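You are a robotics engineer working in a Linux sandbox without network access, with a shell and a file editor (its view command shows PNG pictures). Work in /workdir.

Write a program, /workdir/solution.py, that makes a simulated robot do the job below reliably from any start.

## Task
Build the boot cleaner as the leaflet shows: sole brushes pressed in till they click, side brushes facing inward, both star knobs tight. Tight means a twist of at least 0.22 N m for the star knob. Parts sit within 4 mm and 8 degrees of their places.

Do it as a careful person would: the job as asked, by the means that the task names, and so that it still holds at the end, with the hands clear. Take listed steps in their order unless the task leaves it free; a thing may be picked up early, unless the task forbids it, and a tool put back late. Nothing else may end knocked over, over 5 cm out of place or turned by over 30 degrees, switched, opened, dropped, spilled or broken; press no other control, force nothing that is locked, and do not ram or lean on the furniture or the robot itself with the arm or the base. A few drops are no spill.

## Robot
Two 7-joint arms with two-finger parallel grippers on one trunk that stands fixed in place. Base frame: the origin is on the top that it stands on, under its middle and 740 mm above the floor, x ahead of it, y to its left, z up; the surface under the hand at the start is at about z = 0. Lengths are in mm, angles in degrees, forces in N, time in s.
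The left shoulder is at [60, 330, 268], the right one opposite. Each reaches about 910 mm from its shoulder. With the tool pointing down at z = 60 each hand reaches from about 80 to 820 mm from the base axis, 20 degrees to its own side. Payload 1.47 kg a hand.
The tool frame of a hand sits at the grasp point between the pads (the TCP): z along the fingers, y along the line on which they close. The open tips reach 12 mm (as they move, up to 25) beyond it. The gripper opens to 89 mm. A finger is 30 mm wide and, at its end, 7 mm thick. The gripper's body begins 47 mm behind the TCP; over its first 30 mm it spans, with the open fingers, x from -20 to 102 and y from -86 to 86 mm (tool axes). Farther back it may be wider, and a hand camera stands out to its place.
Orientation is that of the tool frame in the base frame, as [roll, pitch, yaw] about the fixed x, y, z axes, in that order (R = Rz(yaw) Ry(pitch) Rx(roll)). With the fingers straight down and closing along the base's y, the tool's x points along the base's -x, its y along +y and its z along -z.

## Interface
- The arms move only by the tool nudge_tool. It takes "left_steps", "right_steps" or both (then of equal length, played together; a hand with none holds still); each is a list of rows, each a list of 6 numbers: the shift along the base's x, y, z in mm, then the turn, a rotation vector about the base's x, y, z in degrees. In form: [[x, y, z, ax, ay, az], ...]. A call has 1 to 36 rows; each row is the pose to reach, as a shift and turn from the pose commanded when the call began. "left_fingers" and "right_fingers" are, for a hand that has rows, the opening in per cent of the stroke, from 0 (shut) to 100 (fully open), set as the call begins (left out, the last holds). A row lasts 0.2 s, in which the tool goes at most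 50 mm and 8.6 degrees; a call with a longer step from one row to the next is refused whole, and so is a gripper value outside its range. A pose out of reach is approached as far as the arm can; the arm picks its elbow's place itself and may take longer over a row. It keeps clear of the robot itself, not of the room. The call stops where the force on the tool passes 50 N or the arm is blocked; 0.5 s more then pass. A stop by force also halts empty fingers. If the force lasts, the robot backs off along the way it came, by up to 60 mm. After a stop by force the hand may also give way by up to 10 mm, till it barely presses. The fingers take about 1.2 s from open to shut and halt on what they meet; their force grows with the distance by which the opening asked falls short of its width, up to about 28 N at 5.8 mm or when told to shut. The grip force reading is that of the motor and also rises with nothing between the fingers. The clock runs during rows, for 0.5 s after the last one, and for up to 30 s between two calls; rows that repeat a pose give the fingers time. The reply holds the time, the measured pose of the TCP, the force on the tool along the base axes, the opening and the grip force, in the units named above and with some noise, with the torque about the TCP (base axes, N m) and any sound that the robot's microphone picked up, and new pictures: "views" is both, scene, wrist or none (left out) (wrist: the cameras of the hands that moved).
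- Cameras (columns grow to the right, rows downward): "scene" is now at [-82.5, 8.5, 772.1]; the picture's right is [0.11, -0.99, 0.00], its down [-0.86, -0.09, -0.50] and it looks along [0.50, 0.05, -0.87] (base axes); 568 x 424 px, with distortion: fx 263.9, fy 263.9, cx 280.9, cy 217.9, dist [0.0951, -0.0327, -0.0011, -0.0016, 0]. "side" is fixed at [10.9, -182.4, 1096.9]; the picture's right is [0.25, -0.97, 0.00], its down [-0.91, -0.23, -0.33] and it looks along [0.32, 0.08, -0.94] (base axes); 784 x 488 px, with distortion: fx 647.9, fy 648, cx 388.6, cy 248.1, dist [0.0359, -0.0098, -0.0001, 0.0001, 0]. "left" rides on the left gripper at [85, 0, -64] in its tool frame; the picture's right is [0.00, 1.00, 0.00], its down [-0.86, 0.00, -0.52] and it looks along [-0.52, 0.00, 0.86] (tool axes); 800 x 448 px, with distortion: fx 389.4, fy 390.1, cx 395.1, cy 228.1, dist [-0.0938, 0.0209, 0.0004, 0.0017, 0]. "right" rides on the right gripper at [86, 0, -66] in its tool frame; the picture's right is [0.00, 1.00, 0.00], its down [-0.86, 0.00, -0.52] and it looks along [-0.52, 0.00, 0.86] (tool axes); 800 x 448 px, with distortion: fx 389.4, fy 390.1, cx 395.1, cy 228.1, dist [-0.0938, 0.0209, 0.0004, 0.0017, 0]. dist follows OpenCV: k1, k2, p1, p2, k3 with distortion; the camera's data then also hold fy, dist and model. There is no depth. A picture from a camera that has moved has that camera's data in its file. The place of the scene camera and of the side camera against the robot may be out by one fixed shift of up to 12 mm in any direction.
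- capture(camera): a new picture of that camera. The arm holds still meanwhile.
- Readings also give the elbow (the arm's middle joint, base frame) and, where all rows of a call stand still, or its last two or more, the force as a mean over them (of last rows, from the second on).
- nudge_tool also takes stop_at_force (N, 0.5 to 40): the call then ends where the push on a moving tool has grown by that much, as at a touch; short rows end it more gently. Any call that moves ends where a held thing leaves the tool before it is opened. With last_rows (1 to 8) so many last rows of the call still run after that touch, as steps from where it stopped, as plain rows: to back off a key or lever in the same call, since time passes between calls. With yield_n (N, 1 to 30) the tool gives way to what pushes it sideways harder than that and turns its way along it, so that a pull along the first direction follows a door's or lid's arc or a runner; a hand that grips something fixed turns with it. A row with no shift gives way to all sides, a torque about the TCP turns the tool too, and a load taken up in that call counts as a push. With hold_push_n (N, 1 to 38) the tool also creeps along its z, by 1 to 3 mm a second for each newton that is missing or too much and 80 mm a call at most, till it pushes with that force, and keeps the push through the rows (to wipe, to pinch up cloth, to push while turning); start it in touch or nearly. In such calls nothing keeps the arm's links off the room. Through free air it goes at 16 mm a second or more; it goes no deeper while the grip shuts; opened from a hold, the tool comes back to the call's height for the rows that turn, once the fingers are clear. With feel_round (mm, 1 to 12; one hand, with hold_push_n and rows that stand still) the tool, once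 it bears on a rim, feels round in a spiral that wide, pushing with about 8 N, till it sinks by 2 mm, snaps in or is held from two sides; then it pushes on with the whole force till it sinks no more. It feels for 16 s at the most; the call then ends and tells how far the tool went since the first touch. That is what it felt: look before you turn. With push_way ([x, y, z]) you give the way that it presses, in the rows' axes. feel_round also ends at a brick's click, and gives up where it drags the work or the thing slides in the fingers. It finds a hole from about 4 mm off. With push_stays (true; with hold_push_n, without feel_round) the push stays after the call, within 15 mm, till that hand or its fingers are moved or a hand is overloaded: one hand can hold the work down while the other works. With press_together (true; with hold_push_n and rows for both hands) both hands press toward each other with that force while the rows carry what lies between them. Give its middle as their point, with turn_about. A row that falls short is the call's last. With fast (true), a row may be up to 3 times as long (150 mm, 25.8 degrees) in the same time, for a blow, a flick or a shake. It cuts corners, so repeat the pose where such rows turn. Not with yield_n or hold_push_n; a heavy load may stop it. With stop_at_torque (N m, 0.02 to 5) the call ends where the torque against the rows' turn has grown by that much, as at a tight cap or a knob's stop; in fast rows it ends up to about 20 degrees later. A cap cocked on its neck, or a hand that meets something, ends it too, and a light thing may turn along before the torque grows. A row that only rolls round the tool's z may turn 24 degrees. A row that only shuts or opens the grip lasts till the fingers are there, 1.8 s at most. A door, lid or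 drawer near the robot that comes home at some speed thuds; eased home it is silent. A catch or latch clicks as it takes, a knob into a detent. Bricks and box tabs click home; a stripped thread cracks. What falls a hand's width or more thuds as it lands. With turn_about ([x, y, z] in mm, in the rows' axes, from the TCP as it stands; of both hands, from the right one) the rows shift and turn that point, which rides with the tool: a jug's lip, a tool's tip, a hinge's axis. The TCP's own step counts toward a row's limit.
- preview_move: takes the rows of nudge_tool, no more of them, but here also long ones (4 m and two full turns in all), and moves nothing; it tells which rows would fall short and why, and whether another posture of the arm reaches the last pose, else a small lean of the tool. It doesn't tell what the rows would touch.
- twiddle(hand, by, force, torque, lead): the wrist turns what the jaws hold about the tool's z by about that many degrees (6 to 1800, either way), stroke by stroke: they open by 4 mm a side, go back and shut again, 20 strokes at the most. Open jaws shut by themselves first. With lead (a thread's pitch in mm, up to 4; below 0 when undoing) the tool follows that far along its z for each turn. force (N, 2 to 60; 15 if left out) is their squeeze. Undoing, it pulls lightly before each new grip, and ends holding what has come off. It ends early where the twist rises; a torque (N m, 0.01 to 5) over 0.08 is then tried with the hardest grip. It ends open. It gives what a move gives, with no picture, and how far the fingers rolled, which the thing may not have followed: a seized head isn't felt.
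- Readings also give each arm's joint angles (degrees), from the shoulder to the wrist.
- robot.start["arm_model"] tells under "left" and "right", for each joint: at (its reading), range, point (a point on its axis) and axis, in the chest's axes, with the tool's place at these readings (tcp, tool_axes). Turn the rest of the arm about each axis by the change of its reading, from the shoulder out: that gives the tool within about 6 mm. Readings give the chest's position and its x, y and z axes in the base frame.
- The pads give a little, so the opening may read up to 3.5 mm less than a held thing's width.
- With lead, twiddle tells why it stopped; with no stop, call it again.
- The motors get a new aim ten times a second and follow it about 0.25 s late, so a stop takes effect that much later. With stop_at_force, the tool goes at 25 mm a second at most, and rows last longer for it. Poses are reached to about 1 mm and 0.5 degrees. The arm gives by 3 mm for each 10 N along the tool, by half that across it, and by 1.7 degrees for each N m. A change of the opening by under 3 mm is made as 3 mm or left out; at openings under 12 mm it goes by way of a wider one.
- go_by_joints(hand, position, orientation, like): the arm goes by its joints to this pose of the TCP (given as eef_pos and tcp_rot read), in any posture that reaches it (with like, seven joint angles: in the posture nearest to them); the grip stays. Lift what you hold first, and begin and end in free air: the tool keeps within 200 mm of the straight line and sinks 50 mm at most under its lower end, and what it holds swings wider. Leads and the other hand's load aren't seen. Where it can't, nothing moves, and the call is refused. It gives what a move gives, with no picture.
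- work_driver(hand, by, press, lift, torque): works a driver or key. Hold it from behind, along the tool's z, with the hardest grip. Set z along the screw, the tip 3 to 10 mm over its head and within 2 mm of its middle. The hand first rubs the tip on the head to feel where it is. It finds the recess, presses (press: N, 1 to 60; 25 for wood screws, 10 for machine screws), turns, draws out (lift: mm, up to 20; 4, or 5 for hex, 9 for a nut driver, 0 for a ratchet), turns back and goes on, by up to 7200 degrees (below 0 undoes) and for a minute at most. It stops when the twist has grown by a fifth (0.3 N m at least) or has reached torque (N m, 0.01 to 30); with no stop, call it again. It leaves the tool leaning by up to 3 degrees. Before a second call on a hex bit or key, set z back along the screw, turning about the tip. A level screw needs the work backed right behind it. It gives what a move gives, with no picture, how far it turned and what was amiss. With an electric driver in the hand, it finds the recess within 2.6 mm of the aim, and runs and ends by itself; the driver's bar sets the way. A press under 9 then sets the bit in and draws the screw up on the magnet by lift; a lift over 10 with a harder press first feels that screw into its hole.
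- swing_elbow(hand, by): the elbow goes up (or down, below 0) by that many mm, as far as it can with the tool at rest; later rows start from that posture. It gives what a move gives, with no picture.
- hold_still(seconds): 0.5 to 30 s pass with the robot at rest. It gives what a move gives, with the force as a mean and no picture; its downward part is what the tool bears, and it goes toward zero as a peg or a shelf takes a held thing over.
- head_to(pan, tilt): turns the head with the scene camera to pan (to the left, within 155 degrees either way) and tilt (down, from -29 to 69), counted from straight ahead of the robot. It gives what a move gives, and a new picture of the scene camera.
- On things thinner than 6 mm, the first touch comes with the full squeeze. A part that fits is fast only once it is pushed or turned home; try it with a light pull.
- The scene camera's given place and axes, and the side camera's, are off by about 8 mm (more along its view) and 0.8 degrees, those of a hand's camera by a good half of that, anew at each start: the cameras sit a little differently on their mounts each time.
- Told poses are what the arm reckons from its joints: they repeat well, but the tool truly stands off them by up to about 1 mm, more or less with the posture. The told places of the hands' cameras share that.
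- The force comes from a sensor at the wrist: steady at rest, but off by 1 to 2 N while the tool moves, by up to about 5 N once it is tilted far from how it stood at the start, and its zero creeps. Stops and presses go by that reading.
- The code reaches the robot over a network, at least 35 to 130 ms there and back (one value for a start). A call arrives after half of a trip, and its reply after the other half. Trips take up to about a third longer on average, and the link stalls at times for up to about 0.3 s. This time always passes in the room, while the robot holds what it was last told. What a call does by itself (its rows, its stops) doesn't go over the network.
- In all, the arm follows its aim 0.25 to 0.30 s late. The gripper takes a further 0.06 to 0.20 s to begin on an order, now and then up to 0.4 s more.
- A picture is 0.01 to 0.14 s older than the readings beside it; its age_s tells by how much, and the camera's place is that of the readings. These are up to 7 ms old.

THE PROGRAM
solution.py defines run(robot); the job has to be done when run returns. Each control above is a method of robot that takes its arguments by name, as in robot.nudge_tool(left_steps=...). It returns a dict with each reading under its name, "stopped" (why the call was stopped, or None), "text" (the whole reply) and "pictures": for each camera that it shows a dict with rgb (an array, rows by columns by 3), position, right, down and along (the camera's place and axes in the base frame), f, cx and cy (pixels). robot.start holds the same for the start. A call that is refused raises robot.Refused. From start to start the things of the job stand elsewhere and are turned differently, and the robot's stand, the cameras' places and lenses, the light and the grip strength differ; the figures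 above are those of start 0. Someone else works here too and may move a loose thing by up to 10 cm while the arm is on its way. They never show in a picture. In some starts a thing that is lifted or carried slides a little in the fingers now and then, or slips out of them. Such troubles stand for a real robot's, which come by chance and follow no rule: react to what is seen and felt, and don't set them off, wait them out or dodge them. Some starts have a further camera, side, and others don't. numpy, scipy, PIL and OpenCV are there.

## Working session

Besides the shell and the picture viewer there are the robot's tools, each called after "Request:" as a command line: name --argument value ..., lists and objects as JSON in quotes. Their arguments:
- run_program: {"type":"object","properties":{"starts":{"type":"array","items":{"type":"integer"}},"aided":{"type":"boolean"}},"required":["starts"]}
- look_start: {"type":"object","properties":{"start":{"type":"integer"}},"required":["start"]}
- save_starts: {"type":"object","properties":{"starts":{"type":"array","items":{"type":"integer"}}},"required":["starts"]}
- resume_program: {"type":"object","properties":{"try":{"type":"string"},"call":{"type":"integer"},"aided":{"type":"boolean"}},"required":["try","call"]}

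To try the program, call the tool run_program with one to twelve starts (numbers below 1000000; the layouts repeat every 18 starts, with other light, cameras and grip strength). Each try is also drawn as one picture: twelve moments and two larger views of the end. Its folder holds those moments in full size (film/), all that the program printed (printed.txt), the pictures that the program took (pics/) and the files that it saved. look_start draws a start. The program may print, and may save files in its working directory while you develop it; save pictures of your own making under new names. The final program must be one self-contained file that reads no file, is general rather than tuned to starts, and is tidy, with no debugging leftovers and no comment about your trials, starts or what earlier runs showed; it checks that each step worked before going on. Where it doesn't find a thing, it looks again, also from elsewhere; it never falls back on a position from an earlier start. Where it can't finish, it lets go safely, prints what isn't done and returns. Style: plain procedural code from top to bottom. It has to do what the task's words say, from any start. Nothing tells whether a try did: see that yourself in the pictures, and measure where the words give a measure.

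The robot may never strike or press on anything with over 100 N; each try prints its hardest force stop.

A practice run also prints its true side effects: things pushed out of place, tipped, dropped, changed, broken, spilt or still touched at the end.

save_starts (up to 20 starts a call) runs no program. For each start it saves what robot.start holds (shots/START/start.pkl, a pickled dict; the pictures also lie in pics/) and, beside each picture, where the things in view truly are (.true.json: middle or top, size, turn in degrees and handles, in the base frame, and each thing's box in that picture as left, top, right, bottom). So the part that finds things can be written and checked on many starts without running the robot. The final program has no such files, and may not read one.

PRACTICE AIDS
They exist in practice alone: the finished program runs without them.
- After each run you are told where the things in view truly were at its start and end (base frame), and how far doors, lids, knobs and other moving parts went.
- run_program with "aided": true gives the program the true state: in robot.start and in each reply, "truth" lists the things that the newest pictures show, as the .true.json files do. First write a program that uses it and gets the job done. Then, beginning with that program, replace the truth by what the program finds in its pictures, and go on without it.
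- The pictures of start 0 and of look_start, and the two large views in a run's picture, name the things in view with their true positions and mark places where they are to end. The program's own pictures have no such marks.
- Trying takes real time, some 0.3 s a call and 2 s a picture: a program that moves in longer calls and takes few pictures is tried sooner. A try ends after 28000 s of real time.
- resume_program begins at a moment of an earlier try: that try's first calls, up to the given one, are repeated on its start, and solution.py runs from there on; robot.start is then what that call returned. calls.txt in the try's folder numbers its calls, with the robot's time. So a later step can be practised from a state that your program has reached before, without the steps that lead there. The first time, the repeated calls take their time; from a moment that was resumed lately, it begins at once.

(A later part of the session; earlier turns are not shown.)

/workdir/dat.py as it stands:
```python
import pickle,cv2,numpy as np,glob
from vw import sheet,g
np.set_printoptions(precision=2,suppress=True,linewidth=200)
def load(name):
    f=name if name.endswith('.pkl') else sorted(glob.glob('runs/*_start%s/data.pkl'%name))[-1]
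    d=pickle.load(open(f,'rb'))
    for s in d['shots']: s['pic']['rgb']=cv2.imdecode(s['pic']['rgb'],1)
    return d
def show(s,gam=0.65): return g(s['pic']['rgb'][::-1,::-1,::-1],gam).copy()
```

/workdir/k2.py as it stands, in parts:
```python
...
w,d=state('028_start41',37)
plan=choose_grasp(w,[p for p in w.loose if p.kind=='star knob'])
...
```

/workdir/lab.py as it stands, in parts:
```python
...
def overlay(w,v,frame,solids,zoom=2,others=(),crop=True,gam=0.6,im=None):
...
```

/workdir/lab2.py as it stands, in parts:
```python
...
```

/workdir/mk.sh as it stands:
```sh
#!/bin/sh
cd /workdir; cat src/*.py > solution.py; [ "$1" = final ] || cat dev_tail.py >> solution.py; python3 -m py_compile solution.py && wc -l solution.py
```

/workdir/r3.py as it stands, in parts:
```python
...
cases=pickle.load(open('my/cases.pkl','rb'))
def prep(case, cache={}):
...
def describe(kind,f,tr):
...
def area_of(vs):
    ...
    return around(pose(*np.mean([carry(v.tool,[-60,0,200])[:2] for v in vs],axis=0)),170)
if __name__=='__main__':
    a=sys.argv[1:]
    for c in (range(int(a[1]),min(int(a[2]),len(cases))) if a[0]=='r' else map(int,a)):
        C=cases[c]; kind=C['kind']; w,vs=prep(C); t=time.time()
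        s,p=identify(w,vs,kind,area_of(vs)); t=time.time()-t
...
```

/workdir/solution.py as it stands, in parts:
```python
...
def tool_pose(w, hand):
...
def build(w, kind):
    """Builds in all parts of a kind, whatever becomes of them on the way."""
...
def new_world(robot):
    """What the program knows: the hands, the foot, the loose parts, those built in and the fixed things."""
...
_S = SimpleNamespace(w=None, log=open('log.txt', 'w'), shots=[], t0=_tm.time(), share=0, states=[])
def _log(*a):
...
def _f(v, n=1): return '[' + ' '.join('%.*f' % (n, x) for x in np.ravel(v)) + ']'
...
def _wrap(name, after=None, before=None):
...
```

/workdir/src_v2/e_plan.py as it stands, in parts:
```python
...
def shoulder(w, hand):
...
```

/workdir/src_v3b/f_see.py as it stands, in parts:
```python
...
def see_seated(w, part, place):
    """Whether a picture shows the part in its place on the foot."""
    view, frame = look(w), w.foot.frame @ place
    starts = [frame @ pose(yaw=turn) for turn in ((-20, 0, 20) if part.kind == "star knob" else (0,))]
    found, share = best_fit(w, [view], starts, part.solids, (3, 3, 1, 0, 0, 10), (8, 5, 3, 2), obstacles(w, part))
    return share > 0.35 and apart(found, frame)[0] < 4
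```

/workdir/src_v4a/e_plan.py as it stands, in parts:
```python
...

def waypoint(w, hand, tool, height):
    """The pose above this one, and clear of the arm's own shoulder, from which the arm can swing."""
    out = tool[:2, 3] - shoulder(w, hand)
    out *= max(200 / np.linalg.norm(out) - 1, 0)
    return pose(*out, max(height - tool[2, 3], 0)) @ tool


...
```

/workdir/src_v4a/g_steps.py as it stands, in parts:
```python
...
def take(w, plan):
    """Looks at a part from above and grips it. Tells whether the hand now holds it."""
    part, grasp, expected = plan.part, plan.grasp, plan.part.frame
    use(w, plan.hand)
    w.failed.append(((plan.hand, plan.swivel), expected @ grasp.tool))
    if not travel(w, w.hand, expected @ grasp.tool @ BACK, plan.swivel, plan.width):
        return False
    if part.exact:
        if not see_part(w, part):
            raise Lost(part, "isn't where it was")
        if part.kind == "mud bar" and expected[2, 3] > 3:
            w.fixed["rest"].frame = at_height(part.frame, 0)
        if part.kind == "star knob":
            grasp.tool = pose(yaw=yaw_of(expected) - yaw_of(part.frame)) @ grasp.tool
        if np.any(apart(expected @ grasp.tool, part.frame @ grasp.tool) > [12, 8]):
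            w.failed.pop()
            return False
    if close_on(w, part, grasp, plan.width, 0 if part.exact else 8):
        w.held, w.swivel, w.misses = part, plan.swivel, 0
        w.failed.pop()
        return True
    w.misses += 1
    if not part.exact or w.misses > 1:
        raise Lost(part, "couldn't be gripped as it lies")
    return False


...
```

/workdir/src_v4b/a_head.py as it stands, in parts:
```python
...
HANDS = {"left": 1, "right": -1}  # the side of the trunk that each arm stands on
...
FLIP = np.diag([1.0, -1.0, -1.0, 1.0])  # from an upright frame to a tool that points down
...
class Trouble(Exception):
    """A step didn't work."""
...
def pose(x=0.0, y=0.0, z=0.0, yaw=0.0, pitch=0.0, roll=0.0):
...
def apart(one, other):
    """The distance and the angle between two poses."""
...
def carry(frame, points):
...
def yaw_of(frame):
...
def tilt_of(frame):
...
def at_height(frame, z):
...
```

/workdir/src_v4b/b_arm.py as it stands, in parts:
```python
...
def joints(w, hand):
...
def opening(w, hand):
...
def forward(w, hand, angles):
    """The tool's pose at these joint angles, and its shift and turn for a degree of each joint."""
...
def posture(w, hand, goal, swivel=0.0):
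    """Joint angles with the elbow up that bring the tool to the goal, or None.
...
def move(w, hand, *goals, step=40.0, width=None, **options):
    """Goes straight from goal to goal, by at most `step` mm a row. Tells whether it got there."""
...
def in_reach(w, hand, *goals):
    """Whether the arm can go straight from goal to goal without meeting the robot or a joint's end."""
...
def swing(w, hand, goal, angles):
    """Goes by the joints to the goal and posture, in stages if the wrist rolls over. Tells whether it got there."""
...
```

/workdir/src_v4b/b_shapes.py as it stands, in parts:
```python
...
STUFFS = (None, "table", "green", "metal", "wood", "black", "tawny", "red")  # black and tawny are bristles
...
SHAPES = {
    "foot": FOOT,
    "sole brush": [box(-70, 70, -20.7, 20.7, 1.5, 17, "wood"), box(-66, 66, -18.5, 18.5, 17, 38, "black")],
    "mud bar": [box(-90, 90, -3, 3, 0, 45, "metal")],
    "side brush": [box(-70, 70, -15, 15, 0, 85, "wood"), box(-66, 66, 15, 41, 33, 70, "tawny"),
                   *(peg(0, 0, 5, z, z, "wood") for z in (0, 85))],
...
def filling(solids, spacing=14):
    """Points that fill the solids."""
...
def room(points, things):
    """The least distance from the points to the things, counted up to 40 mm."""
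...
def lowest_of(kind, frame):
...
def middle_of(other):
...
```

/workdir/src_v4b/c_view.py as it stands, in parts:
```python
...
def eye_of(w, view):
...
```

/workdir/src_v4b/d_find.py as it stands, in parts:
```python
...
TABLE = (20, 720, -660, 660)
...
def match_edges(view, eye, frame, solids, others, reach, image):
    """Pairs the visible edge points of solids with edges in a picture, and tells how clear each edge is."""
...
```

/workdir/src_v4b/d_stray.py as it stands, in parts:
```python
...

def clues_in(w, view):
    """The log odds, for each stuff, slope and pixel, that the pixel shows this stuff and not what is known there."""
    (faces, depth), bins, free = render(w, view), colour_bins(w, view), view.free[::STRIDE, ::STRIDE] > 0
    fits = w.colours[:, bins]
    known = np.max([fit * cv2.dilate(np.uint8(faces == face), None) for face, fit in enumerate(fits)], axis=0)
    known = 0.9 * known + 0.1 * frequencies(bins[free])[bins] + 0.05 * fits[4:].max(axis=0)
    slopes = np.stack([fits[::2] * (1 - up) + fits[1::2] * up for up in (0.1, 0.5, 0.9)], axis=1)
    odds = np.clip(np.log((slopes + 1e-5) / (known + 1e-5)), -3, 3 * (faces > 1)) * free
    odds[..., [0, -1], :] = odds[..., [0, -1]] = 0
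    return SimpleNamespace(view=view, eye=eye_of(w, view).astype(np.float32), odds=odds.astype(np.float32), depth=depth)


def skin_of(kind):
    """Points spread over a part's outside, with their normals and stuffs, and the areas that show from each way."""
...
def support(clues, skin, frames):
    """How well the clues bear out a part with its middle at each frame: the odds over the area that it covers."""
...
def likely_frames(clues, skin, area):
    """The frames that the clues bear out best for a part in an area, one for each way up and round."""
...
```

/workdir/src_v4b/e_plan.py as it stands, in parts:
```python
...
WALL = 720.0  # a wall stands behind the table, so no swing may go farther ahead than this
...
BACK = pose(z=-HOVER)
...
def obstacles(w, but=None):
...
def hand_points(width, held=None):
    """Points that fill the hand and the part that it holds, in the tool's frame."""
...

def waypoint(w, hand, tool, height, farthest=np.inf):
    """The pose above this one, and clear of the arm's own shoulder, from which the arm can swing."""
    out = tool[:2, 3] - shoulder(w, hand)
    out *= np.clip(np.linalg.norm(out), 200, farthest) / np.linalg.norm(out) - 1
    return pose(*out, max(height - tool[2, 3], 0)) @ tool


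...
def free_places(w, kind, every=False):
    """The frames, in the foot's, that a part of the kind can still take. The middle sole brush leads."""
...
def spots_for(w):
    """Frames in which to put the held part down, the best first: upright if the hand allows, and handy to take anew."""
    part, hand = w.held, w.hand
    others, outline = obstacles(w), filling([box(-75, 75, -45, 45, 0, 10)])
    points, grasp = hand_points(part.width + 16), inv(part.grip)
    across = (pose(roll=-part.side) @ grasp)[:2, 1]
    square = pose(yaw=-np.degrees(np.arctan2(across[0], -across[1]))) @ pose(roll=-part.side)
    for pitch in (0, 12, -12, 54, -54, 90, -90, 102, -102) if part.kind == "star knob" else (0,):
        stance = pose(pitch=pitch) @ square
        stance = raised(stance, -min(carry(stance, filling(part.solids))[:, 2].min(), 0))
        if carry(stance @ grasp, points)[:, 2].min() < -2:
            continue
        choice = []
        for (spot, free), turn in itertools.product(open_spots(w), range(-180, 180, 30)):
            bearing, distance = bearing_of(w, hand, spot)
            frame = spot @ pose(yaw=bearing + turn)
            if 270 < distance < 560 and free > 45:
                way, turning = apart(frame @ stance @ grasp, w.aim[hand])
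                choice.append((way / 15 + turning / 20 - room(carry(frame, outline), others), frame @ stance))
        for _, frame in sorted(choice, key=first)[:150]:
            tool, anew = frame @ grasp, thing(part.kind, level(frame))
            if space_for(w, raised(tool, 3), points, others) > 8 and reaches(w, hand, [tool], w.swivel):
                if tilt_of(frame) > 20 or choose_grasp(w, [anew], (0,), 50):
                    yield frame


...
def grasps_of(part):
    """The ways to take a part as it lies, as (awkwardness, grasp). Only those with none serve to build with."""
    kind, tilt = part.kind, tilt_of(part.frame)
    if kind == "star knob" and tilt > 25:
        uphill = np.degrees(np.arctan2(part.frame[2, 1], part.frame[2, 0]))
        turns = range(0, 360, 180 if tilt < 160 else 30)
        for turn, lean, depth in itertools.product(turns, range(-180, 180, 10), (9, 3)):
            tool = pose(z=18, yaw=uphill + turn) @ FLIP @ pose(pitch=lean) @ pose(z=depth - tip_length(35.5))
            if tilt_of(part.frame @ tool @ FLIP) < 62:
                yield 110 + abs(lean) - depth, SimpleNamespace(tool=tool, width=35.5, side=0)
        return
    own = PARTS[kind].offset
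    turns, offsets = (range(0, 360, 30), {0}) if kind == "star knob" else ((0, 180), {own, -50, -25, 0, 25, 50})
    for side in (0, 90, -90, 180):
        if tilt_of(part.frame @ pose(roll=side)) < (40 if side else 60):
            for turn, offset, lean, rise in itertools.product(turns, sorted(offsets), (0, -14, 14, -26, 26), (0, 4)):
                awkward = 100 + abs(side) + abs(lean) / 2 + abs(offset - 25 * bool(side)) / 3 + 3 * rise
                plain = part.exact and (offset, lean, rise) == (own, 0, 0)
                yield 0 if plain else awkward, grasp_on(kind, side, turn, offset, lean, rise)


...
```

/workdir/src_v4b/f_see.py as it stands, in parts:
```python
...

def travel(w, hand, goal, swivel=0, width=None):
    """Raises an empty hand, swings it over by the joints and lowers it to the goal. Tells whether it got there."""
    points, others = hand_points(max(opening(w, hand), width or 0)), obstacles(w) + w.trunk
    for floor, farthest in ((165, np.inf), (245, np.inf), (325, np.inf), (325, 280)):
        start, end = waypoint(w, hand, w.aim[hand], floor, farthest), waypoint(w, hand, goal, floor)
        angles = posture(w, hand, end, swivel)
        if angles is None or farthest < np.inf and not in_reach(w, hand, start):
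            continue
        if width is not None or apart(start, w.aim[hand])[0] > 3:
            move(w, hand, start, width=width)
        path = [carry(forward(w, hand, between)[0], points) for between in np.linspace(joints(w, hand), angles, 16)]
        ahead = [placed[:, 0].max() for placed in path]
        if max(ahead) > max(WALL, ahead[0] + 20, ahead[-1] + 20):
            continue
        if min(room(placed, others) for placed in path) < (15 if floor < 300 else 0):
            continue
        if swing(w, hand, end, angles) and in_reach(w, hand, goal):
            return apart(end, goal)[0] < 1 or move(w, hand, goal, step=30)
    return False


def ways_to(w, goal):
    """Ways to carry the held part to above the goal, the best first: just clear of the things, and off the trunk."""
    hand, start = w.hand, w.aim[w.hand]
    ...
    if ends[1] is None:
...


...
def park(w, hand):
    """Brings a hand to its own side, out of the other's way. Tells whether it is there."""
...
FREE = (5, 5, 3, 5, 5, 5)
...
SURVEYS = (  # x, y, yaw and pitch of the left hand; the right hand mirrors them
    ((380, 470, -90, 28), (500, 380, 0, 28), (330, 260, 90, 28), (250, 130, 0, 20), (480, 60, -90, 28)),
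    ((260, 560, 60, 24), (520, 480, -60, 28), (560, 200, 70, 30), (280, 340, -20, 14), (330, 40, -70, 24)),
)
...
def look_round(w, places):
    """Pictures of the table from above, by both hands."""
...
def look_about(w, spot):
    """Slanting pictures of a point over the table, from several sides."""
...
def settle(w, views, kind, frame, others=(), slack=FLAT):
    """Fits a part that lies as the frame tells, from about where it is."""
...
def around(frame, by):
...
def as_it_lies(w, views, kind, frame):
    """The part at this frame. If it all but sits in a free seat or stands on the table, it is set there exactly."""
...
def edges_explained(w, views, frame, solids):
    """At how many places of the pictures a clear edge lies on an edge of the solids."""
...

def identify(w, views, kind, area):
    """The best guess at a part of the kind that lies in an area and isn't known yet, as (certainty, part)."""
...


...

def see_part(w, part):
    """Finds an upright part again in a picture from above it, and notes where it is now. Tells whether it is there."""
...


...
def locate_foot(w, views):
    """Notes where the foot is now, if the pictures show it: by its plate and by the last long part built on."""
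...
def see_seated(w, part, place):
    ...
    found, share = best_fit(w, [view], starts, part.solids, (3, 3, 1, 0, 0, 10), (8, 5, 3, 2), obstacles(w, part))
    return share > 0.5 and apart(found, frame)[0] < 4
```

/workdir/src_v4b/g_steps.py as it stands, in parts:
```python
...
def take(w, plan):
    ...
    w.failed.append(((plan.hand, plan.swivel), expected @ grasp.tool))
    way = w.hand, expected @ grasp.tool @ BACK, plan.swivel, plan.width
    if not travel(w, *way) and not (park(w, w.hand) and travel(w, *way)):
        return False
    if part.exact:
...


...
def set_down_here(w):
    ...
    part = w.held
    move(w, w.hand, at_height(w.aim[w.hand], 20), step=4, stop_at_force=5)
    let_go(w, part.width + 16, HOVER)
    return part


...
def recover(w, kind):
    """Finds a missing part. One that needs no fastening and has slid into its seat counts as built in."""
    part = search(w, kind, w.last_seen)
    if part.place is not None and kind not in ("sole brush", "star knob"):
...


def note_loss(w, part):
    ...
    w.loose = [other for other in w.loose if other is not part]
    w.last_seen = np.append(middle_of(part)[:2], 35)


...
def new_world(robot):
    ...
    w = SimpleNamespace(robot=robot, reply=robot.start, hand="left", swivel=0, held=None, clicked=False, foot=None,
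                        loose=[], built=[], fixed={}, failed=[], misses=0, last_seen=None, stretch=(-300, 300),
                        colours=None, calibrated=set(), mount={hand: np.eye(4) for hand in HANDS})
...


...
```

```bash
cd /workdir; python3 - <<'E'
import re
def sub(f,a,b):
    s=open('src/'+f).read(); assert s.count(a)==1,(f,a,s.count(a)); open('src/'+f,'w').write(s.replace(a,b))
s=open('src/f_see.py').read()
a=s.index('def travel('); b=s.index('def ways_to(')
new='''def hop(w, hand, goal, swivel, width):
    """Raises an empty hand, swings it over by the joints and lowers it to the goal. Tells whether it got there."""
    points, others = hand_points(max(opening(w, hand), width or 0)), obstacles(w) + w.trunk
    for floor, margin in ((165, 15), (245, 15), (325, 0)):
        start, end = waypoint(w, hand, w.aim[hand], floor), waypoint(w, hand, goal, floor)
        angles = posture(w, hand, end, swivel)
        if angles is None:
            continue
        if width is not None or apart(start, w.aim[hand])[0] > 3:
            move(w, hand, start, width=width)
        path = [carry(forward(w, hand, between)[0], points) for between in np.linspace(joints(w, hand), angles, 16)]
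        ahead, gaps = [placed[:, 0].max() for placed in path], [room(placed, others) for placed in path]
        if max(ahead) > max(WALL, ahead[0] + 20, ahead[-1] + 20) or min(gaps) < min(margin, gaps[0] + margin):
            continue
        if swing(w, hand, end, angles) and in_reach(w, hand, goal):
            return apart(end, goal)[0] < 1 or move(w, hand, goal, step=30)
    return False


def travel(w, hand, goal, swivel=0, width=None):
    """Brings an empty hand to the goal, if need be by way of a place near its shoulder. Tells whether it is there."""
    if hop(w, hand, goal, swivel, width):
        return True
    roll = 168 * round(joints(w, hand)[4] / 168)
    home = pose(*shoulder(w, hand), 330, 35 * HANDS[hand]) @ pose(260, yaw=roll) @ FLIP
    return not w.reply["stopped"] and hop(w, hand, home, roll, None) and hop(w, hand, goal, swivel, width)


'''
open('src/f_see.py','w').write(s[:a]+new+s[b:])
sub('e_plan.py','def waypoint(w, hand, tool, height, farthest=np.inf):','def waypoint(w, hand, tool, height):')
sub('e_plan.py','out *= np.clip(np.linalg.norm(out), 200, farthest) / np.linalg.norm(out) - 1','out *= max(200 / np.linalg.norm(out) - 1, 0)')
sub('g_steps.py','''    way = w.hand, expected @ grasp.tool @ BACK, plan.swivel, plan.width
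    if not travel(w, *way) and not (park(w, w.hand) and travel(w, *way)):
''','''    if not travel(w, w.hand, expected @ grasp.tool @ BACK, plan.swivel, plan.width):
''')
sub('e_plan.py','range(-180, 180, 10), (9, 3))','range(-140, 180, 10), (9, 3))')
sub('e_plan.py','(0, 12, -12, 54, -54, 90, -90, 102, -102) if','(0, 12, -12, 54, -54, 90, -90, 102, -102, 110, 180) if')
sub('g_steps.py','''    move(w, w.hand, at_height(w.aim[w.hand], 20), step=4, stop_at_force=5)
''','''    move(w, w.hand, at_height(w.aim[w.hand], 20), step=4, stop_at_force=5)
    w.failed.append(((w.hand, w.swivel), w.aim[w.hand]))
''')
sub('f_see.py','return share > 0.5 and apart(found, frame)[0] < 4','return share > 0.35 and apart(found, frame)[0] < 4')
E
python3 k2.py; cp my/cases.pkl my/cases_old.pkl; python3 mkcases.py | tail -n +74
```

```text
right 0 7.267442796448929 [[-0.05  1.    0.01 -0.18]
 [-0.98 -0.05  0.17 -3.69]
 [ 0.17  0.    0.98 -2.96]
 [ 0.    0.    0.    1.  ]]
90:-22.4[-57. -52. -78.] -90:-116.6[ 112.  -46. -110.] 102:1.6[-57. -52. -78.] -102:-91.9[112. -46. -58.] 110:3.8[-15. -34.  22.] -110:-79.2[112. -46. -58.] 5
90:-21.9[-57. -52. -78.] -90:-117.2[ 112.  -46. -110.] 102:2.7[-57. -52. -78.] -102:-91.8[112. -46. -58.] 110:5.3[-15. -34.  22.] -110:-78.7[112. -46. -58.] 5
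73 02443 rain 4 []
74 02544 rain 4 [(273, 331, 8, 0)]
75 02544 sole 4 [(217, 533, 19, 0)]
76 02544 star 4 [(181, 247, 14, 53)]
77 02544 side 4 [(425, -217, 43, 0)]
78 02545 rain 4 [(258, -322, 8, 0)]
79 02545 sole 4 [(282, 309, 19, 0)]
80 02545 star 3 [(114, 39, 12, 0)]
81 02545 side 4 [(550, 154, 43, 0)]
82 02650 sole 4 [(349, 287, 19, 0)]
83 02650 sole 4 [(366, 262, 19, 0)]
84 02650 star 4 [(194, 133, 12, 0)]
85 02655 sole 4 [(341, 217, 19, 0)]
86 02758 sole 4 [(319, 500, 19, 0)]
87 02758 sole 4 [(591, 312, 19, 0)]
88 02758 sole 4 [(585, 284, 19, 0)]
89 02758 sole 4 [(579, 269, 19, 0)]
90 02758 sole 4 [(158, -76, 19, 0)]
91 02758 mud  4 [(485, -10, 26, 2)]
92 02758 mud  4 [(478, -78, 23, 0)]
93 02758 mud  4 [(466, -146, 23, 0)]
94 02758 mud  4 [(455, -213, 23, 0)]
95 02758 mud  4 [(444, -280, 23, 0)]
96 02758 rain 4 [(385, -144, 8, 0)]
97 02759 sole 4 [(334, 1, 32, 0)]
98 02759 sole 4 [(316, -188, 19, 0)]
99 02759 sole 4 [(386, -188, 19, 0)]
100 02759 sole 4 [(386, -185, 19, 0)]
101 02759 sole 4 [(322, -208, 19, 0)]
102 02760 sole 4 [(360, 303, 19, 0)]
103 02760 rain 4 [(143, -19, 8, 0)]
104 02760 rain 4 [(252, -38, 8, 0)]
105 02760 rain 4 [(409, 321, 8, 0)]
106 02760 rain 4 [(144, 55, 8, 0)]
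107 02764 sole 4 [(267, -249, 19, 0)]
108 02764 star 4 [(361, 90, 119, 0)]
109 02833 rain 4 [(315, 80, 62, 176)]
110 02833 rain 4 [(176, 0, 19, 90)]
111 02833 rain 4 []
112 02833 rain 4 [(571, 218, 8, 0)]
113 02833 rain 4 [(384, 298, 8, 0)]
114 02833 star 4 [(496, -34, 19, 146)]
115 02833 star 4 [(583, 187, 18, 94)]
116 02833 star 4 [(590, 218, 12, 0)]
117 02833 star 4 [(363, 324, 14, 53)]
118 02833 star 4 [(371, 337, 12, 0)]
119 02836 sole 4 [(379, 66, 35, 11)]
120 02836 sole 4 [(511, 318, 19, 0)]
121 02836 sole 4 [(384, 118, 35, 9)]
122 02836 sole 4 [(383, 118, 35, 11)]
123 02836 sole 4 [(383, 115, 32, 0)]
124 02836 sole 4 []
125 02836 sole 6 [(148, 153, 21, 98)]
126 02836 sole 4 [(170, 157, 19, 0)]
127 02836 mud  4 [(343, 78, 73, 0)]
128 02836 mud  4 [(351, 322, 23, 0)]
129 02836 mud  4 [(311, 294, 23, 0)]
130 02836 mud  4 [(331, 318, 23, 0)]
131 02836 mud  4 [(330, 318, 23, 0)]
132 02836 side 4 [(381, 35, 74, 59)]
133 02836 side 4 [(432, 291, 43, 0)]
134 02836 side 4 [(583, 48, 37, 66)]
135 02836 side 4 [(311, -175, 43, 0)]
136 02836 rain 4 [(303, -119, 8, 0)]
137 02836 rain 4 [(392, -110, 15, 25)]
138 02836 rain 10 [(392, -110, 15, 25)]
139 02838 mud  4 [(292, -16, 35, 0)]
140 02838 mud  10 [(292, -16, 35, 0)]
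141 02840 sole 4 [(591, 379, 19, 0)]
142 02841 sole 4 [(379, 194, 21, 98)]
143 02841 sole 4 [(376, 218, 21, 98)]
144 02841 sole 4 [(229, 200, 19, 0)]
145 02841 mud  4 [(327, 15, 53, 90)]
146 02841 mud  4 [(271, 9, 53, 90)]
147 02841 mud  4 [(395, 219, 3, 90)]
148 02841 rain 4 [(469, 5, 26, 179)]
149 02841 rain 4 [(566, 115, 19, 90)]
150 02841 rain 4 [(542, 139, 19, 90)]
151 02841 rain 4 [(349, -239, 8, 0)]
152 02841 star 4 [(366, -232, 12, 180)]
153 02841 star 4 [(346, 229, 18, 94), (366, -232, 12, 180)]
154 02841 star 4 [(332, 261, 12, 0), (366, -232, 12, 180)]
155 02841 star 4 []
156 02841 star 4 [(366, -229, 12, 180)]
157 02841 star 4 [(365, -229, 12, 180)]
158 02841 star 4 [(366, -230, 12, 180)]
159 02842 rain 4 [(409, -120, 8, 0)]
160 02842 rain 4 [(409, -139, 8, 0)]
161 02842 rain 4 [(407, -129, 8, 0)]
162 02842 rain 4 [(373, 209, 93, 0)]
163 02842 star 4 []
164 02842 star 4 [(392, -130, 12, 180)]
165 02842 star 4 [(393, -133, 12, 180)]
166 02842 star 4 [(394, -136, 12, 180)]
167 02843 side 4 [(500, 112, 23, 59)]
168 02843 side 4 [(404, 91, 43, 0)]
169 02843 rain 4 [(354, -356, 8, 0)]
170 02843 rain 4 [(256, 88, 8, 0)]
171 02843 star 4 [(385, -177, 68, 94)]
172 02843 star 4 [(549, -109, 18, 94)]
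173 02843 star 4 [(550, -105, 14, 56)]
174 02843 star 4 [(551, -93, 12, 0)]
175 02843 star 4 [(405, 85, 12, 180)]
176 02843 star 4 [(397, 101, 18, 94)]
177 02843 star 4 [(395, 103, 12, 0)]
```

```bash
cd /workdir; grep -n "" runs/028_start40/calls.txt | sed -n 160,182p; grep "state" runs/028_start40/log.txt | tail -3
```

```text
160:160 260.8 s nudge_tool
161:161 260.9 s capture
162:162 261.1 s preview_move
163:163 266.8 s nudge_tool
164:164 269.2 s nudge_tool
165:165 269.3 s capture
166:166 271.5 s nudge_tool
167:167 273.7 s nudge_tool
168:168 274.5 s nudge_tool
169:169 274.6 s capture
170:170 276.9 s preview_move
171:171 280.7 s nudge_tool
172:172 281.5 s nudge_tool
173:173 284.3 s nudge_tool
174:174 285.8 s nudge_tool
175:175 287.6 s nudge_tool
176:176 289.0 s nudge_tool
177:177 290.1 s nudge_tool
178:178 291.1 s nudge_tool
179:179 291.3 s preview_move
180:180 293.1 s nudge_tool
181:181 293.5 s preview_move
182:182 293.8 s preview_move
 200.5 state 3
 244.3 state 4
 287.6 state 5
```

```bash
cd /workdir; cat > res_tail.py <<'E'

# ======== development only: go on from a state of an earlier try
def _resume(robot, name, state):
    d = _pk.load(open('/workdir/runs/%s/data.pkl' % name, 'rb'))
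    robot.start.setdefault('arm_model', d['start']['arm_model']); robot.start.setdefault('chest position', d['start']['chest position'])
    w = new_world(robot); vars(w).update(_pk.loads(d['states'][state][1])); w.colours = d['colours']
    w.reply = robot.hold_still(seconds=0.5); w.aim = {h: tool_pose(w, h) for h in HANDS}; _S.w = w
    return w
E
./mk.sh; cat res_tail.py >> solution.py; cat >> solution.py <<'E'
_wrap('hop', lambda r, b, w, h, g, s, *a: _log('  hop', r, h, s, _f(g[:3, 3], 0), _f(joints(w, h), 0)))
def _run(robot):
    w = _resume(robot, '028_start40', 5)
    build(w, 'sole brush')
E
```

```text
1807 solution.py
```

Request:
resume_program --try "028_start40" --call 175 --aided true

```text
start 40: the program ran to its end; ended at 358 s after 44 calls; force stops 0; side effects: none; picture: runs/029_start40/film.png
truly, at the start (base frame, mm): boot cleaner foot middle [370.0, 110.0, 55.0], turned -90.0 degrees; side brush middle [441.0, 377.0, 43.0], turned -136.0 degrees; rain cover middle [146.0, -165.0, 8.0], turned 104.0 degrees; side brush middle [398.0, -198.0, 43.0], turned -2.0 degrees; rain cover middle [148.0, 208.0, 8.0], turned -155.0 degrees; mud bar middle [514.0, 133.0, 29.0], turned -102.0 degrees; sole brush middle [209.0, 392.0, 19.0], turned 76.0 degrees; sole brush middle [258.0, 548.0, 19.0], turned -44.0 degrees; sole brush middle [227.0, -75.0, 19.0], turned -90.0 degrees; star knob middle [235.0, 186.0, 12.0], turned -74.0 degrees; star knob middle [165.0, 54.0, 12.0], turned -79.0 degrees; slotted rest middle [514.0, 133.0, 9.0], turned -102.0 degrees; boot cleaner leaflet middle [596.0, -214.0, 133.0], turned -88.0 degrees
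truly, at the end (base frame, mm): boot cleaner foot middle [370.0, 110.0, 55.0], turned -90.0 degrees; side brush middle [441.0, 377.0, 43.0], turned -136.0 degrees; rain cover middle [146.0, -165.0, 8.0], turned 104.0 degrees; side brush middle [398.0, -198.0, 43.0], turned -2.0 degrees; rain cover middle [148.0, 208.0, 8.0], turned -155.0 degrees; mud bar middle [514.0, 133.0, 29.0], turned -102.0 degrees; sole brush middle [376.0, 54.0, 31.0], turned 90.0 degrees; sole brush middle [376.0, 110.0, 31.0], turned -90.0 degrees; sole brush middle [376.0, 166.0, 31.0], turned 90.0 degrees; star knob middle [235.0, 186.0, 12.0], turned -74.0 degrees; star knob middle [165.0, 54.0, 12.0], turned -79.0 degrees; slotted rest middle [514.0, 133.0, 9.0], turned -102.0 degrees; boot cleaner leaflet middle [596.0, -214.0, 133.0], turned -88.0 degrees
pictures 7 real s 541 cpu 9
```

```bash
cd /workdir; grep -v "  look " runs/029_start40/log.txt | head -20 | cut -c1-130; (OMP_NUM_THREADS=1 python3 r3.py 137 138 139 140 127 145 148 109 110 162) 2>&1 | tail -12
```

```text
 288.7 state 0
 292.2   swing refused
 292.2   hop False left 0 [210 -99 233] [105 19 -37 80 -168 -84 84]
 297.1   hop True left -168 [273 479 330] [-85 -18 37 114 -169 -80 -4]
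 304.9   hop True left 0 [210 -99 233] [65 12 2 100 7 87 -159]
 308.9   hop True left 0 [135 -96 234] [76 -2 8 118 -8 71 -47]
 311.4   hop True left 0 [206 -95 234] [66 3 3 111 4 75 24]
 314.1   hop True left 0 [205 -24 234] [60 -20 2 137 12 60 102]
 314.1   identify sole brush 4 1.56 ('[170 -62 0 15 0]', True, False)
 314.1     TRUTH mine [170 -62 20] true ([170.0, -61.0, 19.0], -75.0, 0)
 314.1 state 1
 314.1 PLAN sole brush [170 -62 0] tilt 0 left 0 w 66 side 0 direct 
 325.1   hop True left 0 [201 -53 142] [63 -5 7 137 1 48 85]
 325.1   see_part True [-0.1 -0.1 0.0 0.0 0.0 0.2] 0.84
 333.1  close_on True [-0.5 0.0 -0.2 0.0 0.0 0.0] 0.87
 342.4   haul True [343 54 95]
 342.4   grip_holds True 59:1.3 15:0.3
 342.4   see_foot True [0.0 -0.2 0.0 0.0 0.0 0.0] 0.71
 346.8     reply l [343.7 54.2 45.4] err [1 0 4] F [0 1 0] o 42.2 F  u 13.4
 348.4  lower_into True 13.4 [0 -56]
137 rain 4s 0.07 - (103 -32 6 t144)
138 rain 7s 0.02 - (105 -14 7 t6)
139 mud  3s 0.25 S (0 0 0 t0)
140 mud  6s 0.01 E (-179 477 -13 t0)
127 mud  3s 0.23 - (0 1 -1 t0)
145 mud  3s 2.80 - (1 1 -1 t-1)
148 rain 4s 1.33 - (1 1 -1 t-1)
109 rain 4s 1.40 - (1 0 1 t1)
110 rain 4s 0.64 - (3 1 1 t8)
162 rain 4s 1.55 S (-1 1 0 t0)
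```

```bash
cd /workdir; cat > r8.py <<'E'
from r3 import *
import lab, lab2, r3
G=identify.__globals__
_clues=clues_in
M=STUFFS.index('metal')
V={'base':(0,-3),'a':(0.3,-3),'b':(0.3,-1),'c':(0.3,-0.4),'d':(0.0,-0.6)}
cur=[None]
def clues2(w,view):
    a,lo=cur[0]; old=w.colours; c=old.copy(); c[2*M:2*M+2]=(1-a)*c[2*M:2*M+2]+a*old[4:].mean(axis=0); w.colours=c
    r=_clues(w,view); w.colours=old
    r.odds[M]=np.maximum(r.odds[M],lo); return r
G['clues_in']=clues2
if __name__=='__main__':
    idx=[i for i,c in enumerate(cases) if c['kind'] in('mud bar','rain cover')]
    k=int(sys.argv[1]); idx=idx[:len(idx)//2] if k==0 else idx[len(idx)//2:]
    for c in idx:
        C=cases[c]; kind=C['kind']; w,vs=prep(C); out=[]
        for name in sys.argv[2:]:
            cur[0]=V[name]; s,p=identify(w,vs,kind,area_of(vs)); d=describe(kind,p.frame,C['truth'])
            ok=d.startswith('(') and max(abs(int(x.strip('t'))) for x in d[1:-1].split()[:3])<5
            out.append('%5.2f%s'%(s,' ' if ok else '?' if d.startswith('at') else 'X'))
        print(c,kind[:4],len(vs),*out,flush=True)
E
export OMP_NUM_THREADS=1; (python3 r8.py 0 base a b c d > my/r8a.txt 2>&1 &  python3 r8.py 1 base a b c d > my/r8b.txt 2>&1; wait); paste my/r8a.txt my/r8b.txt
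```

```text
Still running in the background as job /tmp/bash_jobs.1000/389f3dd327e5 (pid 6012).
```

```bash
cd /workdir; paste my/r8a.txt my/r8b.txt
```

```text
1 mud  4  2.77   2.65   2.62   2.63   2.77 	91 mud  4  0.57   0.48   0.50   0.52   0.58 
2 rain 4  2.21   2.11   2.12   2.12   2.21 	92 mud  4  0.76   0.68   0.69   0.70   0.77 
3 rain 4  2.55   2.43   2.43   2.44   2.56 	93 mud  4  0.84   0.77   0.77   0.79   0.25X
8 rain 3  2.23   2.16   2.17   2.18   2.24 	94 mud  4  0.88   0.79   0.80   0.25   0.29X
9 rain 4  2.19   2.09   2.09   2.10   2.19 	95 mud  4  0.93   0.81   0.84   0.86   0.93 
10 rain 1  2.85   2.75   2.76   2.77   2.82 	96 rain 4  2.48   2.35   2.35   2.37   2.50 
14 mud  4  2.27   2.18   2.24   2.24   2.34 	103 rain 4  2.26   2.11   2.12   2.12   2.26 
15 mud  4  3.11   2.95   2.96   2.95   3.08 	104 rain 4  2.23   2.10   2.11   2.12   2.26 
16 mud  4  2.66   2.55   2.54   2.61   2.68 	105 rain 4  2.35   2.22   2.23   2.25   2.38 
17 mud  4  3.21   3.03   3.04   3.05   3.23 	106 rain 4  2.33   2.21   2.21   2.21   2.33 
18 mud  4  2.35   2.46X  2.50   2.32   2.66 	109 rain 4  1.40   1.32   1.36   1.39   1.46 
19 mud  4  2.72   2.22X  2.63   2.49   2.35X	110 rain 4  0.64   0.82   0.72   0.58   0.50 
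24 rain 4  2.02   1.88   1.88   1.89   2.04 	111 rain 4  1.71?  1.62?  1.64?  1.68?  1.76?
25 rain 4  0.50   0.48   0.49   0.51   0.54 	112 rain 4  2.15   2.05   2.03   2.07   2.15 
26 rain 10  0.34   0.32   0.35   0.36   0.38 	113 rain 4  2.40   2.32   2.32   2.33   2.42 
30 mud  4  2.62   2.51   2.53   2.55   2.66 	127 mud  4  0.23  -0.15X  0.30   0.34X  0.44 
31 mud  4  2.94   2.78   2.82   2.82   2.98 	128 mud  4  1.07   0.95   0.97   0.98   1.08 
32 mud  4  2.26   2.12   2.12   2.14   2.27 	129 mud  4  0.93   0.88   0.85   0.89   1.01 
33 mud  4  2.55   2.36   2.37   2.38   2.56 	130 mud  4  1.12   1.00   1.00   1.01   1.12 
37 rain 4  1.10   1.00   1.02   1.05   1.12 	131 mud  4  1.06   0.93   0.94   0.94   1.07 
44 rain 4  2.31   2.20   2.21   2.23   2.33 	136 rain 4  2.16   2.02   2.04   2.06   2.20 
45 rain 4  1.31   1.27   1.29   1.32   1.38 	137 rain 4  0.07X  0.05X  0.06X  0.09X  0.01X
46 rain 4  1.50?  1.42?  1.44?  1.46?  1.53?	138 rain 10  0.02X  0.02X  0.02X  0.07X  0.06X
47 rain 4  2.10   1.99   2.00   2.00   2.10 	139 mud  4  0.25   0.12   0.26   0.36   0.30 
51 mud  4  0.00X -0.06X  0.14X  0.31   0.33 	140 mud  10  0.01X  0.07X  0.03X  0.06X  0.05X
52 mud  4  0.73   0.68   0.70   0.74   0.79 	145 mud  4  2.80   2.65   2.68   2.72   2.89 
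55 rain 4 -0.01X -0.01X  0.10X  0.09X  0.46 	146 mud  4  2.26   2.04   2.10   2.18   2.33 
56 rain 10  0.18   0.17   0.22   0.24X  0.25 	147 mud  4  2.58   2.30   2.33   2.37   2.62 
57 rain 4  1.93   1.74   1.76   1.79   1.94 	148 rain 4  1.33   1.22   1.24   1.28   1.40 
67 mud  4  2.34   2.23   2.22   2.21   2.36 	149 rain 4  0.28X  0.32X  0.38X  0.41X  0.44X
68 mud  4  2.51   2.34   2.33   2.33   2.53 	150 rain 4  0.69   0.64   0.67   0.69   0.73 
69 mud  4  2.26   2.17   2.20   2.21   2.29 	151 rain 4  1.62   1.44   1.47   1.50   1.66 
70 mud  4  2.72   2.58   2.59   2.56   2.76 	159 rain 4  2.34   2.24   2.25   2.26   2.36 
71 rain 4  2.24   2.10   2.10   2.10   2.24 	160 rain 4  2.31   2.20   2.21   2.23   2.34 
72 rain 4  1.89   1.78   1.79   1.79   1.90 	161 rain 4  2.38   2.27   2.29   2.30   2.41 
73 rain 4  1.17?  1.09?  1.10?  1.12?  1.19?	162 rain 4  1.55   1.50   1.54   1.56   1.65 
Traceback (most recent call last):	169 rain 4  2.09   1.94   1.94   1.95   2.10 
  File "/workdir/r8.py", line 17, in <module>	170 rain 4  2.11   1.95   1.96   1.97   2.11 
    C=cases[c]; kind=C['kind']; w,vs=prep(C); out=[]	
                                     ~~~~^^^	
  File "/workdir/r3.py", line 9, in prep	
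    n=next(i for i,s in enumerate(w.shots) if s['tag']!='look_from')	
StopIteration	
```

```bash
cd /workdir; python3 - <<'E'
s=open('r8.py').read()
s=s.replace("V={'base':(0,-3),'a':(0.3,-3),'b':(0.3,-1),'c':(0.3,-0.4),'d':(0.0,-0.6)}","V={'e':(0.15,-3),'f':(0.3,-3),'g':(0.15,-1.2),'h':(0.3,-1.2)}")
s=s.replace("c[2*M:2*M+2]=(1-a)*c[2*M:2*M+2]+a*old[4:].mean(axis=0)","c[2*M:2*M+2]=np.maximum(c[2*M:2*M+2],a*old[4:].max(axis=0))")
s=s.replace("k=int(sys.argv[1]); idx=idx[:len(idx)//2] if k==0 else idx[len(idx)//2:]","idx=[int(x) for x in sys.argv[1].split(',')]")
open('r8.py','w').write(s)
E
export OMP_NUM_THREADS=1; (python3 r8.py 18,19,25,26,37,45,51,52,55,56,91,92 e f g h > my/r8a.txt 2>&1 &  python3 r8.py 93,94,110,127,129,137,138,139,140,149,150,162 e f g h > my/r8b.txt 2>&1; wait); paste my/r8a.txt my/r8b.txt
```

```text
18 mud  4  2.61   2.26   2.52X  2.69 	93 mud  4  0.24X  0.37X  0.24X  0.42X
19 mud  4  2.77   2.54   2.74   2.42 	94 mud  4  0.23X  0.33   0.37X  0.45X
25 rain 4  0.52   0.57   0.54   0.56 	110 rain 4  0.71   0.79   0.44   0.69 
26 rain 10  0.37   0.40   0.38   0.40 	127 mud  4  0.34   0.43   0.37   0.43 
37 rain 4  1.12   1.15   1.12   1.16 	129 mud  4  1.00   0.20   1.01   0.29 
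45 rain 4  1.39   1.44   1.40   1.45 	137 rain 4  0.04X  0.09X  0.13   0.17 
51 mud  4  0.22   0.31   0.25   0.31 	138 rain 10  0.04X  0.06X  0.11   0.17 
52 mud  4  0.76   0.81   0.79   0.80 	139 mud  4  0.31   0.09X  0.33   0.38 
55 rain 4 -0.01X  0.02X  0.02X  0.45 	140 mud  10  0.05X  0.09X  0.06X  0.08X
56 rain 10  0.26   0.30   0.30   0.32 	149 rain 4  0.39X  0.44X  0.45X  0.52X
91 mud  4  0.58   0.59   0.59   0.60 	150 rain 4  0.78   0.85   0.79   0.87 
92 mud  4  0.24X  0.28   0.32   0.37X	162 rain 4  1.64   1.69   1.65   1.68 
```

```bash
cd /workdir; cat > r9.py <<'E'
from r8 import *
V['base']=(0,-3)
for c in map(int,sys.argv[1].split(',')):
    C=cases[c]; kind=C['kind']; w,vs=prep(C); out=[]
    for name in sys.argv[2:]:
        cur[0]=V[name]; s,p=identify(w,vs,kind,area_of(vs)); d=describe(kind,p.frame,C['truth'])
        f,sh=settle(w,vs,kind,p.frame,obstacles(w),FREE)
        ms=[match_edges(v,eye_of(w,v),f,p.solids,obstacles(w),2,v.colour) for v in vs]
        out.append('%5.2f sh %.2f n%d e%d %s'%(s,sh,sum(len(m.offsets) for m in ms),edges_explained(w,vs,f,p.solids),d))
    print(c,kind[:4],*out,sep=' | ',flush=True)
E
export OMP_NUM_THREADS=1; (python3 r9.py 25,26,51,55,56,91,93,94 base h > my/r8a.txt 2>&1 &  python3 r9.py 110,127,129,137,138,139,140,149 base h > my/r8b.txt 2>&1; wait); cat my/r8a.txt my/r8b.txt
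```

```text
25 | rain |  0.50 sh 0.57 n735 e359 (-1 0 2 t1) |  0.56 sh 0.57 n734 e360 (-1 0 1 t0)
26 | rain |  0.34 sh 0.62 n727 e270 (-1 -1 -1 t2) |  0.40 sh 0.62 n727 e273 (-1 0 -1 t3)
51 | mud  |  0.00 sh 0.04 n10 e1 (-147 167 62 t71) |  0.31 sh 0.90 n337 e304 (2 0 -1 t0)
55 | rain | -0.01 sh 0.50 n37 e18 (216 -64 19 t19) |  0.45 sh 0.78 n265 e144 (1 2 0 t1)
56 | rain |  0.18 sh 0.55 n779 e287 (4 1 2 t14) |  0.32 sh 0.54 n780 e290 (4 1 2 t15)
91 | mud  |  0.57 sh 0.87 n298 e265 (0 -1 0 t0) |  0.60 sh 0.88 n298 e264 (0 -1 0 t0)
93 | mud  |  0.84 sh 0.82 n516 e428 (-1 0 0 t0) |  0.42 sh 0.33 n430 e165 (-3 0 -6 t52)
94 | mud  |  0.88 sh 0.87 n504 e445 (-1 0 0 t0) |  0.45 sh 0.45 n451 e215 (-8 1 5 t49)
110 | rain |  0.64 sh 0.65 n879 e407 (3 1 1 t8) |  0.69 sh 0.55 n818 e317 (0 -1 1 t-36)
127 | mud  |  0.23 sh 0.89 n465 e410 (0 1 -1 t0) |  0.43 sh 0.88 n465 e407 (-1 1 -1 t0)
129 | mud  |  0.93 sh 0.82 n520 e439 (0 1 0 t0) |  0.29 sh 0.29 n520 e181 (2 1 2 t43)
137 | rain |  0.07 sh 0.27 n345 e72 (103 -32 6 t144) |  0.17 sh 0.32 n1009 e249 (1 3 3 t123)
138 | rain |  0.02 sh 0.45 n286 e89 (105 -14 7 t6) |  0.17 sh 0.76 n628 e298 (0 0 -2 t-1)
139 | mud  |  0.25 sh 0.74 n486 e371 (0 0 0 t0) |  0.38 sh 0.74 n486 e370 (0 0 0 t0)
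140 | mud  |  0.01 sh 0.25 n190 e80 (-179 477 -13 t0) |  0.08 sh 0.22 n200 e50 (-193 484 9 t32)
149 | rain |  0.28 sh 0.44 n1013 e363 (6 4 1 t24) |  0.52 sh 0.52 n1005 e428 (6 4 1 t27)
```

```bash
cd /workdir; cat > sub.py <<'E'
def sub(f,a,b):
    s=open('/workdir/src/'+f).read(); assert s.count(a)==1,(f,a,s.count(a)); open('/workdir/src/'+f,'w').write(s.replace(a,b))
def repl(f,a,b,new):
    s=open('/workdir/src/'+f).read(); i=s.index(a); j=s.index(b,i) if b else len(s); open('/workdir/src/'+f,'w').write(s[:i]+new+s[j:])
E
python3 - <<'E'
from sub import *
sub('d_stray.py','''def clues_in(w, view):
    """The log odds, for each stuff, slope and pixel, that the pixel shows this stuff and not what is known there."""
''','''def clues_in(w, view, mirror):
    """The log odds, for each stuff, slope and pixel, that the pixel shows this stuff and not what is known there.

    The mirror is how likely it is that metal shows in the colour of some other stuff.
    """
''')
sub('d_stray.py','''    fits = w.colours[:, bins]
''','''    fits, metal = w.colours[:, bins], 2 * STUFFS.index("metal")
    fits[metal:metal + 2] = np.maximum(fits[metal:metal + 2], mirror * fits[2:].max(axis=0))
''')
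repl('f_see.py','def identify(','def see_part(','''def identify(w, views, kind, area, guess):
    """Tells how certainly a part of the kind that isn't known yet lies in an area, and gives the likeliest such part.

    An earlier guess at it is tried along with what the colours suggest.
    """
    if not views:
        return 0, None
    others, solids, skin, starts = obstacles(w), SHAPES[kind], skin_of(kind), []
    for mirror in (0, 0.3) if solids[0].stuff == "metal" else (0,):
        clues = [clues_in(w, view, mirror) for view in views]
        likely = list(likely_frames(clues, skin, area))
        for frame in [frame for frame in likely if tilt_of(frame) < 45][:2]:
            seats = (w.foot.frame @ place for place in free_places(w, kind, every=True))
            starts += [seat for seat in seats if np.all(apart(seat, frame) < [25, 45])]
            starts.append(pose(*carry(frame, skin.middle)[:2], 0, yaw_of(frame)) @ pose(*-skin.middle[:2]))
        starts += likely
    fits = [settle(w, views, kind, frame, others, FREE) for frame in starts + ([guess.frame] if guess else [])]
    frames, shares = map(np.array, zip(*fits))
    odds = support(clues, skin, frames @ pose(*skin.middle))
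    edges = np.array([edges_explained(w, views, frame, solids) for frame in frames])
    sunk = [max(1.5, -room(carry(frame, filling(solids, 6)), others), -lowest_of(kind, frame)) for frame in frames]
    best = np.argmax(shares + edges / (edges.max() + 1) + 0.8 * odds - 0.04 * np.array(sunk))
    return odds[best] * max(shares[best], 3 * shares[best] ** 3), as_it_lies(w, views, kind, frames[best])


def search(w, kind):
    """Finds a missing part: looks round the spot where it last was, then all over the table; and closer at a guess."""
    part = w.lost.pop(kind, None)
    spot = part and np.append(middle_of(part)[:2], 35)
    for places in (None, *SURVEYS):
        if places:
            certainty, part = identify(w, look_round(w, places), kind, TABLE, part)
            spot = middle_of(part) if certainty > 0.03 else None
        for least in (0.3, 0.3) if places else (0.9, 0.3, 0.3):
            if spot is None:
                break
            views = look_about(w, spot)
            if len(views) > 2 and np.linalg.norm(spot - w.foot.frame[:3, 3]) < 220:
                locate_foot(w, views)
            certainty, part = identify(w, views, kind, around(pose(*spot), 200), part)
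            if certainty > least and np.linalg.norm((middle_of(part) - spot)[:2]) < 110:
                return part
            spot = middle_of(part) if certainty > 0.03 else None
    raise Trouble(f"a {kind} isn't to be found")


''')
sub('g_steps.py','part = search(w, kind, w.last_seen)','part = search(w, kind)')
sub('g_steps.py','    w.last_seen = np.append(middle_of(part)[:2], 35)\n','    w.lost[part.kind] = part\n')
sub('g_steps.py','misses=0, last_seen=None,','misses=0, lost={},')
E
sed -i 's/identify(w,vs,kind,area_of(vs))/identify(w,vs,kind,area_of(vs),None)/' r3.py
python3 - <<'E'
s=open('/workdir/r3.py').read()
s=s.replace("        C=cases[c]; kind=C['kind']; w,vs=prep(C); t=time.time()","        C=cases[c]; kind=C['kind']\n        try: w,vs=prep(C)\n        except StopIteration: continue\n        t=time.time()")
open('/workdir/r3.py','w').write(s)
E
export OMP_NUM_THREADS=1; (python3 r3.py r 0 90 > my/r3a.txt 2>&1 &  python3 r3.py r 90 200 > my/r3b.txt 2>&1; wait); cat my/r3a.txt my/r3b.txt | wc -l
```

```text
170
```

```bash
cd /workdir; cat > r3s.py <<'E'
import re,sys
n=0
for l in open('my/r3a.txt').readlines()+open('my/r3b.txt').readlines():
    m=re.match(r'(\d+) (\w+) +(\d+)s (\S+) (.) \((\S+) (\S+) (\S+) t(\S+)\)',l)
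    if m and float(m[4])>0.9 and max(abs(int(m[i])) for i in (6,7,8))<4 and abs(int(m[9]))<9: n+=1
    else: print(l.rstrip())
print(n,'fine')
E
python3 r3s.py; cat my/r3a.txt my/r3b.txt | awk '{print $3}' | sort -n | tail -1
```

```text
4 sole 7s 4.16 - (1 1 -7 t-1)
6 sole 6s 4.77 - at [ 226. -150.   19.] t179
19 mud  4s 6.36 - (1 0 4 t-10)
25 rain 7s 0.55 - (-1 0 1 t0)
26 rain 14s 0.44 - (-1 -1 -1 t2)
38 star 5s 2.00 - at [213. -45.  12.] t178
39 star 12s 2.59 - at [ 374. -188.   12.] t179
46 rain 6s 2.02 - at [530. 299.   8.] t180
49 star 5s 0.01 - (-3 1 12 t70)
51 mud  4s 0.75 - (2 0 -1 t0)
55 rain 6s 0.79 - (1 2 0 t1)
56 rain 13s 0.32 - (4 1 2 t14)
58 star 5s -0.00 - (-1 0 4 t67)
61 sole 12s 0.67 - (4 4 -6 t-2)
73 rain 6s 2.25 - at [382.  37.   8.] t180
82 sole 6s 0.45 - (2 5 6 t82)
97 sole 6s 0.72 - (-1 5 10 t33)
110 rain 6s 0.75 - (3 1 1 t8)
111 rain 6s 3.62 - at [573. 221.   8.] t180
114 star 6s 0.20 - (-4 8 1 t-16)
124 sole 5s 5.49 - at [404. 240.  18.] t179
137 rain 6s 0.24 - (0 5 11 t127)
138 rain 14s 0.14 - (0 6 12 t134)
139 mud  5s 0.77 S (0 0 0 t0)
140 mud  10s 0.04 E (-179 477 -13 t0)
144 sole 6s 2.24 E (5 2 1 t0)
149 rain 6s 0.51 - (6 4 1 t24)
155 star 5s 2.72 - at [ 368. -229.   12.] t180
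163 star 5s 0.59 - at [403. -66.  19.] t143
175 star 6s 0.83 - (-1 -4 7 t-38)
140 fine
17s
```

```bash
cd /workdir; cat > r10.py <<'E'
from r3 import *
ims=[]
for c in map(int,sys.argv[1:]):
    C=cases[c]; kind=C['kind']; w,vs=prep(C)
    s,p=identify(w,vs,kind,area_of(vs),None); print(c,kind,s,describe(kind,p.frame,C['truth']),C['truth'][0]['centre'],C['truth'][0]['yaw'])
    row=[]
    for v in vs[:4]:
        im=overlay(w,v,p.frame,p.solids); k=min(380/im.shape[1],300/im.shape[0]); im=cv2.resize(im,None,fx=k,fy=k)
        pad=np.zeros((300,380,3),np.uint8); pad[:im.shape[0],:im.shape[1]]=im; row.append(pad)
    while len(row)<4: row.append(np.zeros((300,380,3),np.uint8))
    ims.append(np.hstack(row))
cv2.imwrite('my/v.png',np.vstack(ims))
E
python3 r10.py 82 97 137 149
```

```text
82 sole brush 0.44599618872779534 (2 5 6 t82) [349.0, 287.0, 19.0] -98.0
97 sole brush 0.7222533895911907 (-1 5 10 t33) [334.0, 1.0, 32.0] 92.0
137 rain cover 0.24125175146504413 (0 5 11 t127) [392.0, -110.0, 15.0] -93.0
149 rain cover 0.5083362374258272 (6 4 1 t24) [566.0, 115.0, 19.0] 38.0
```

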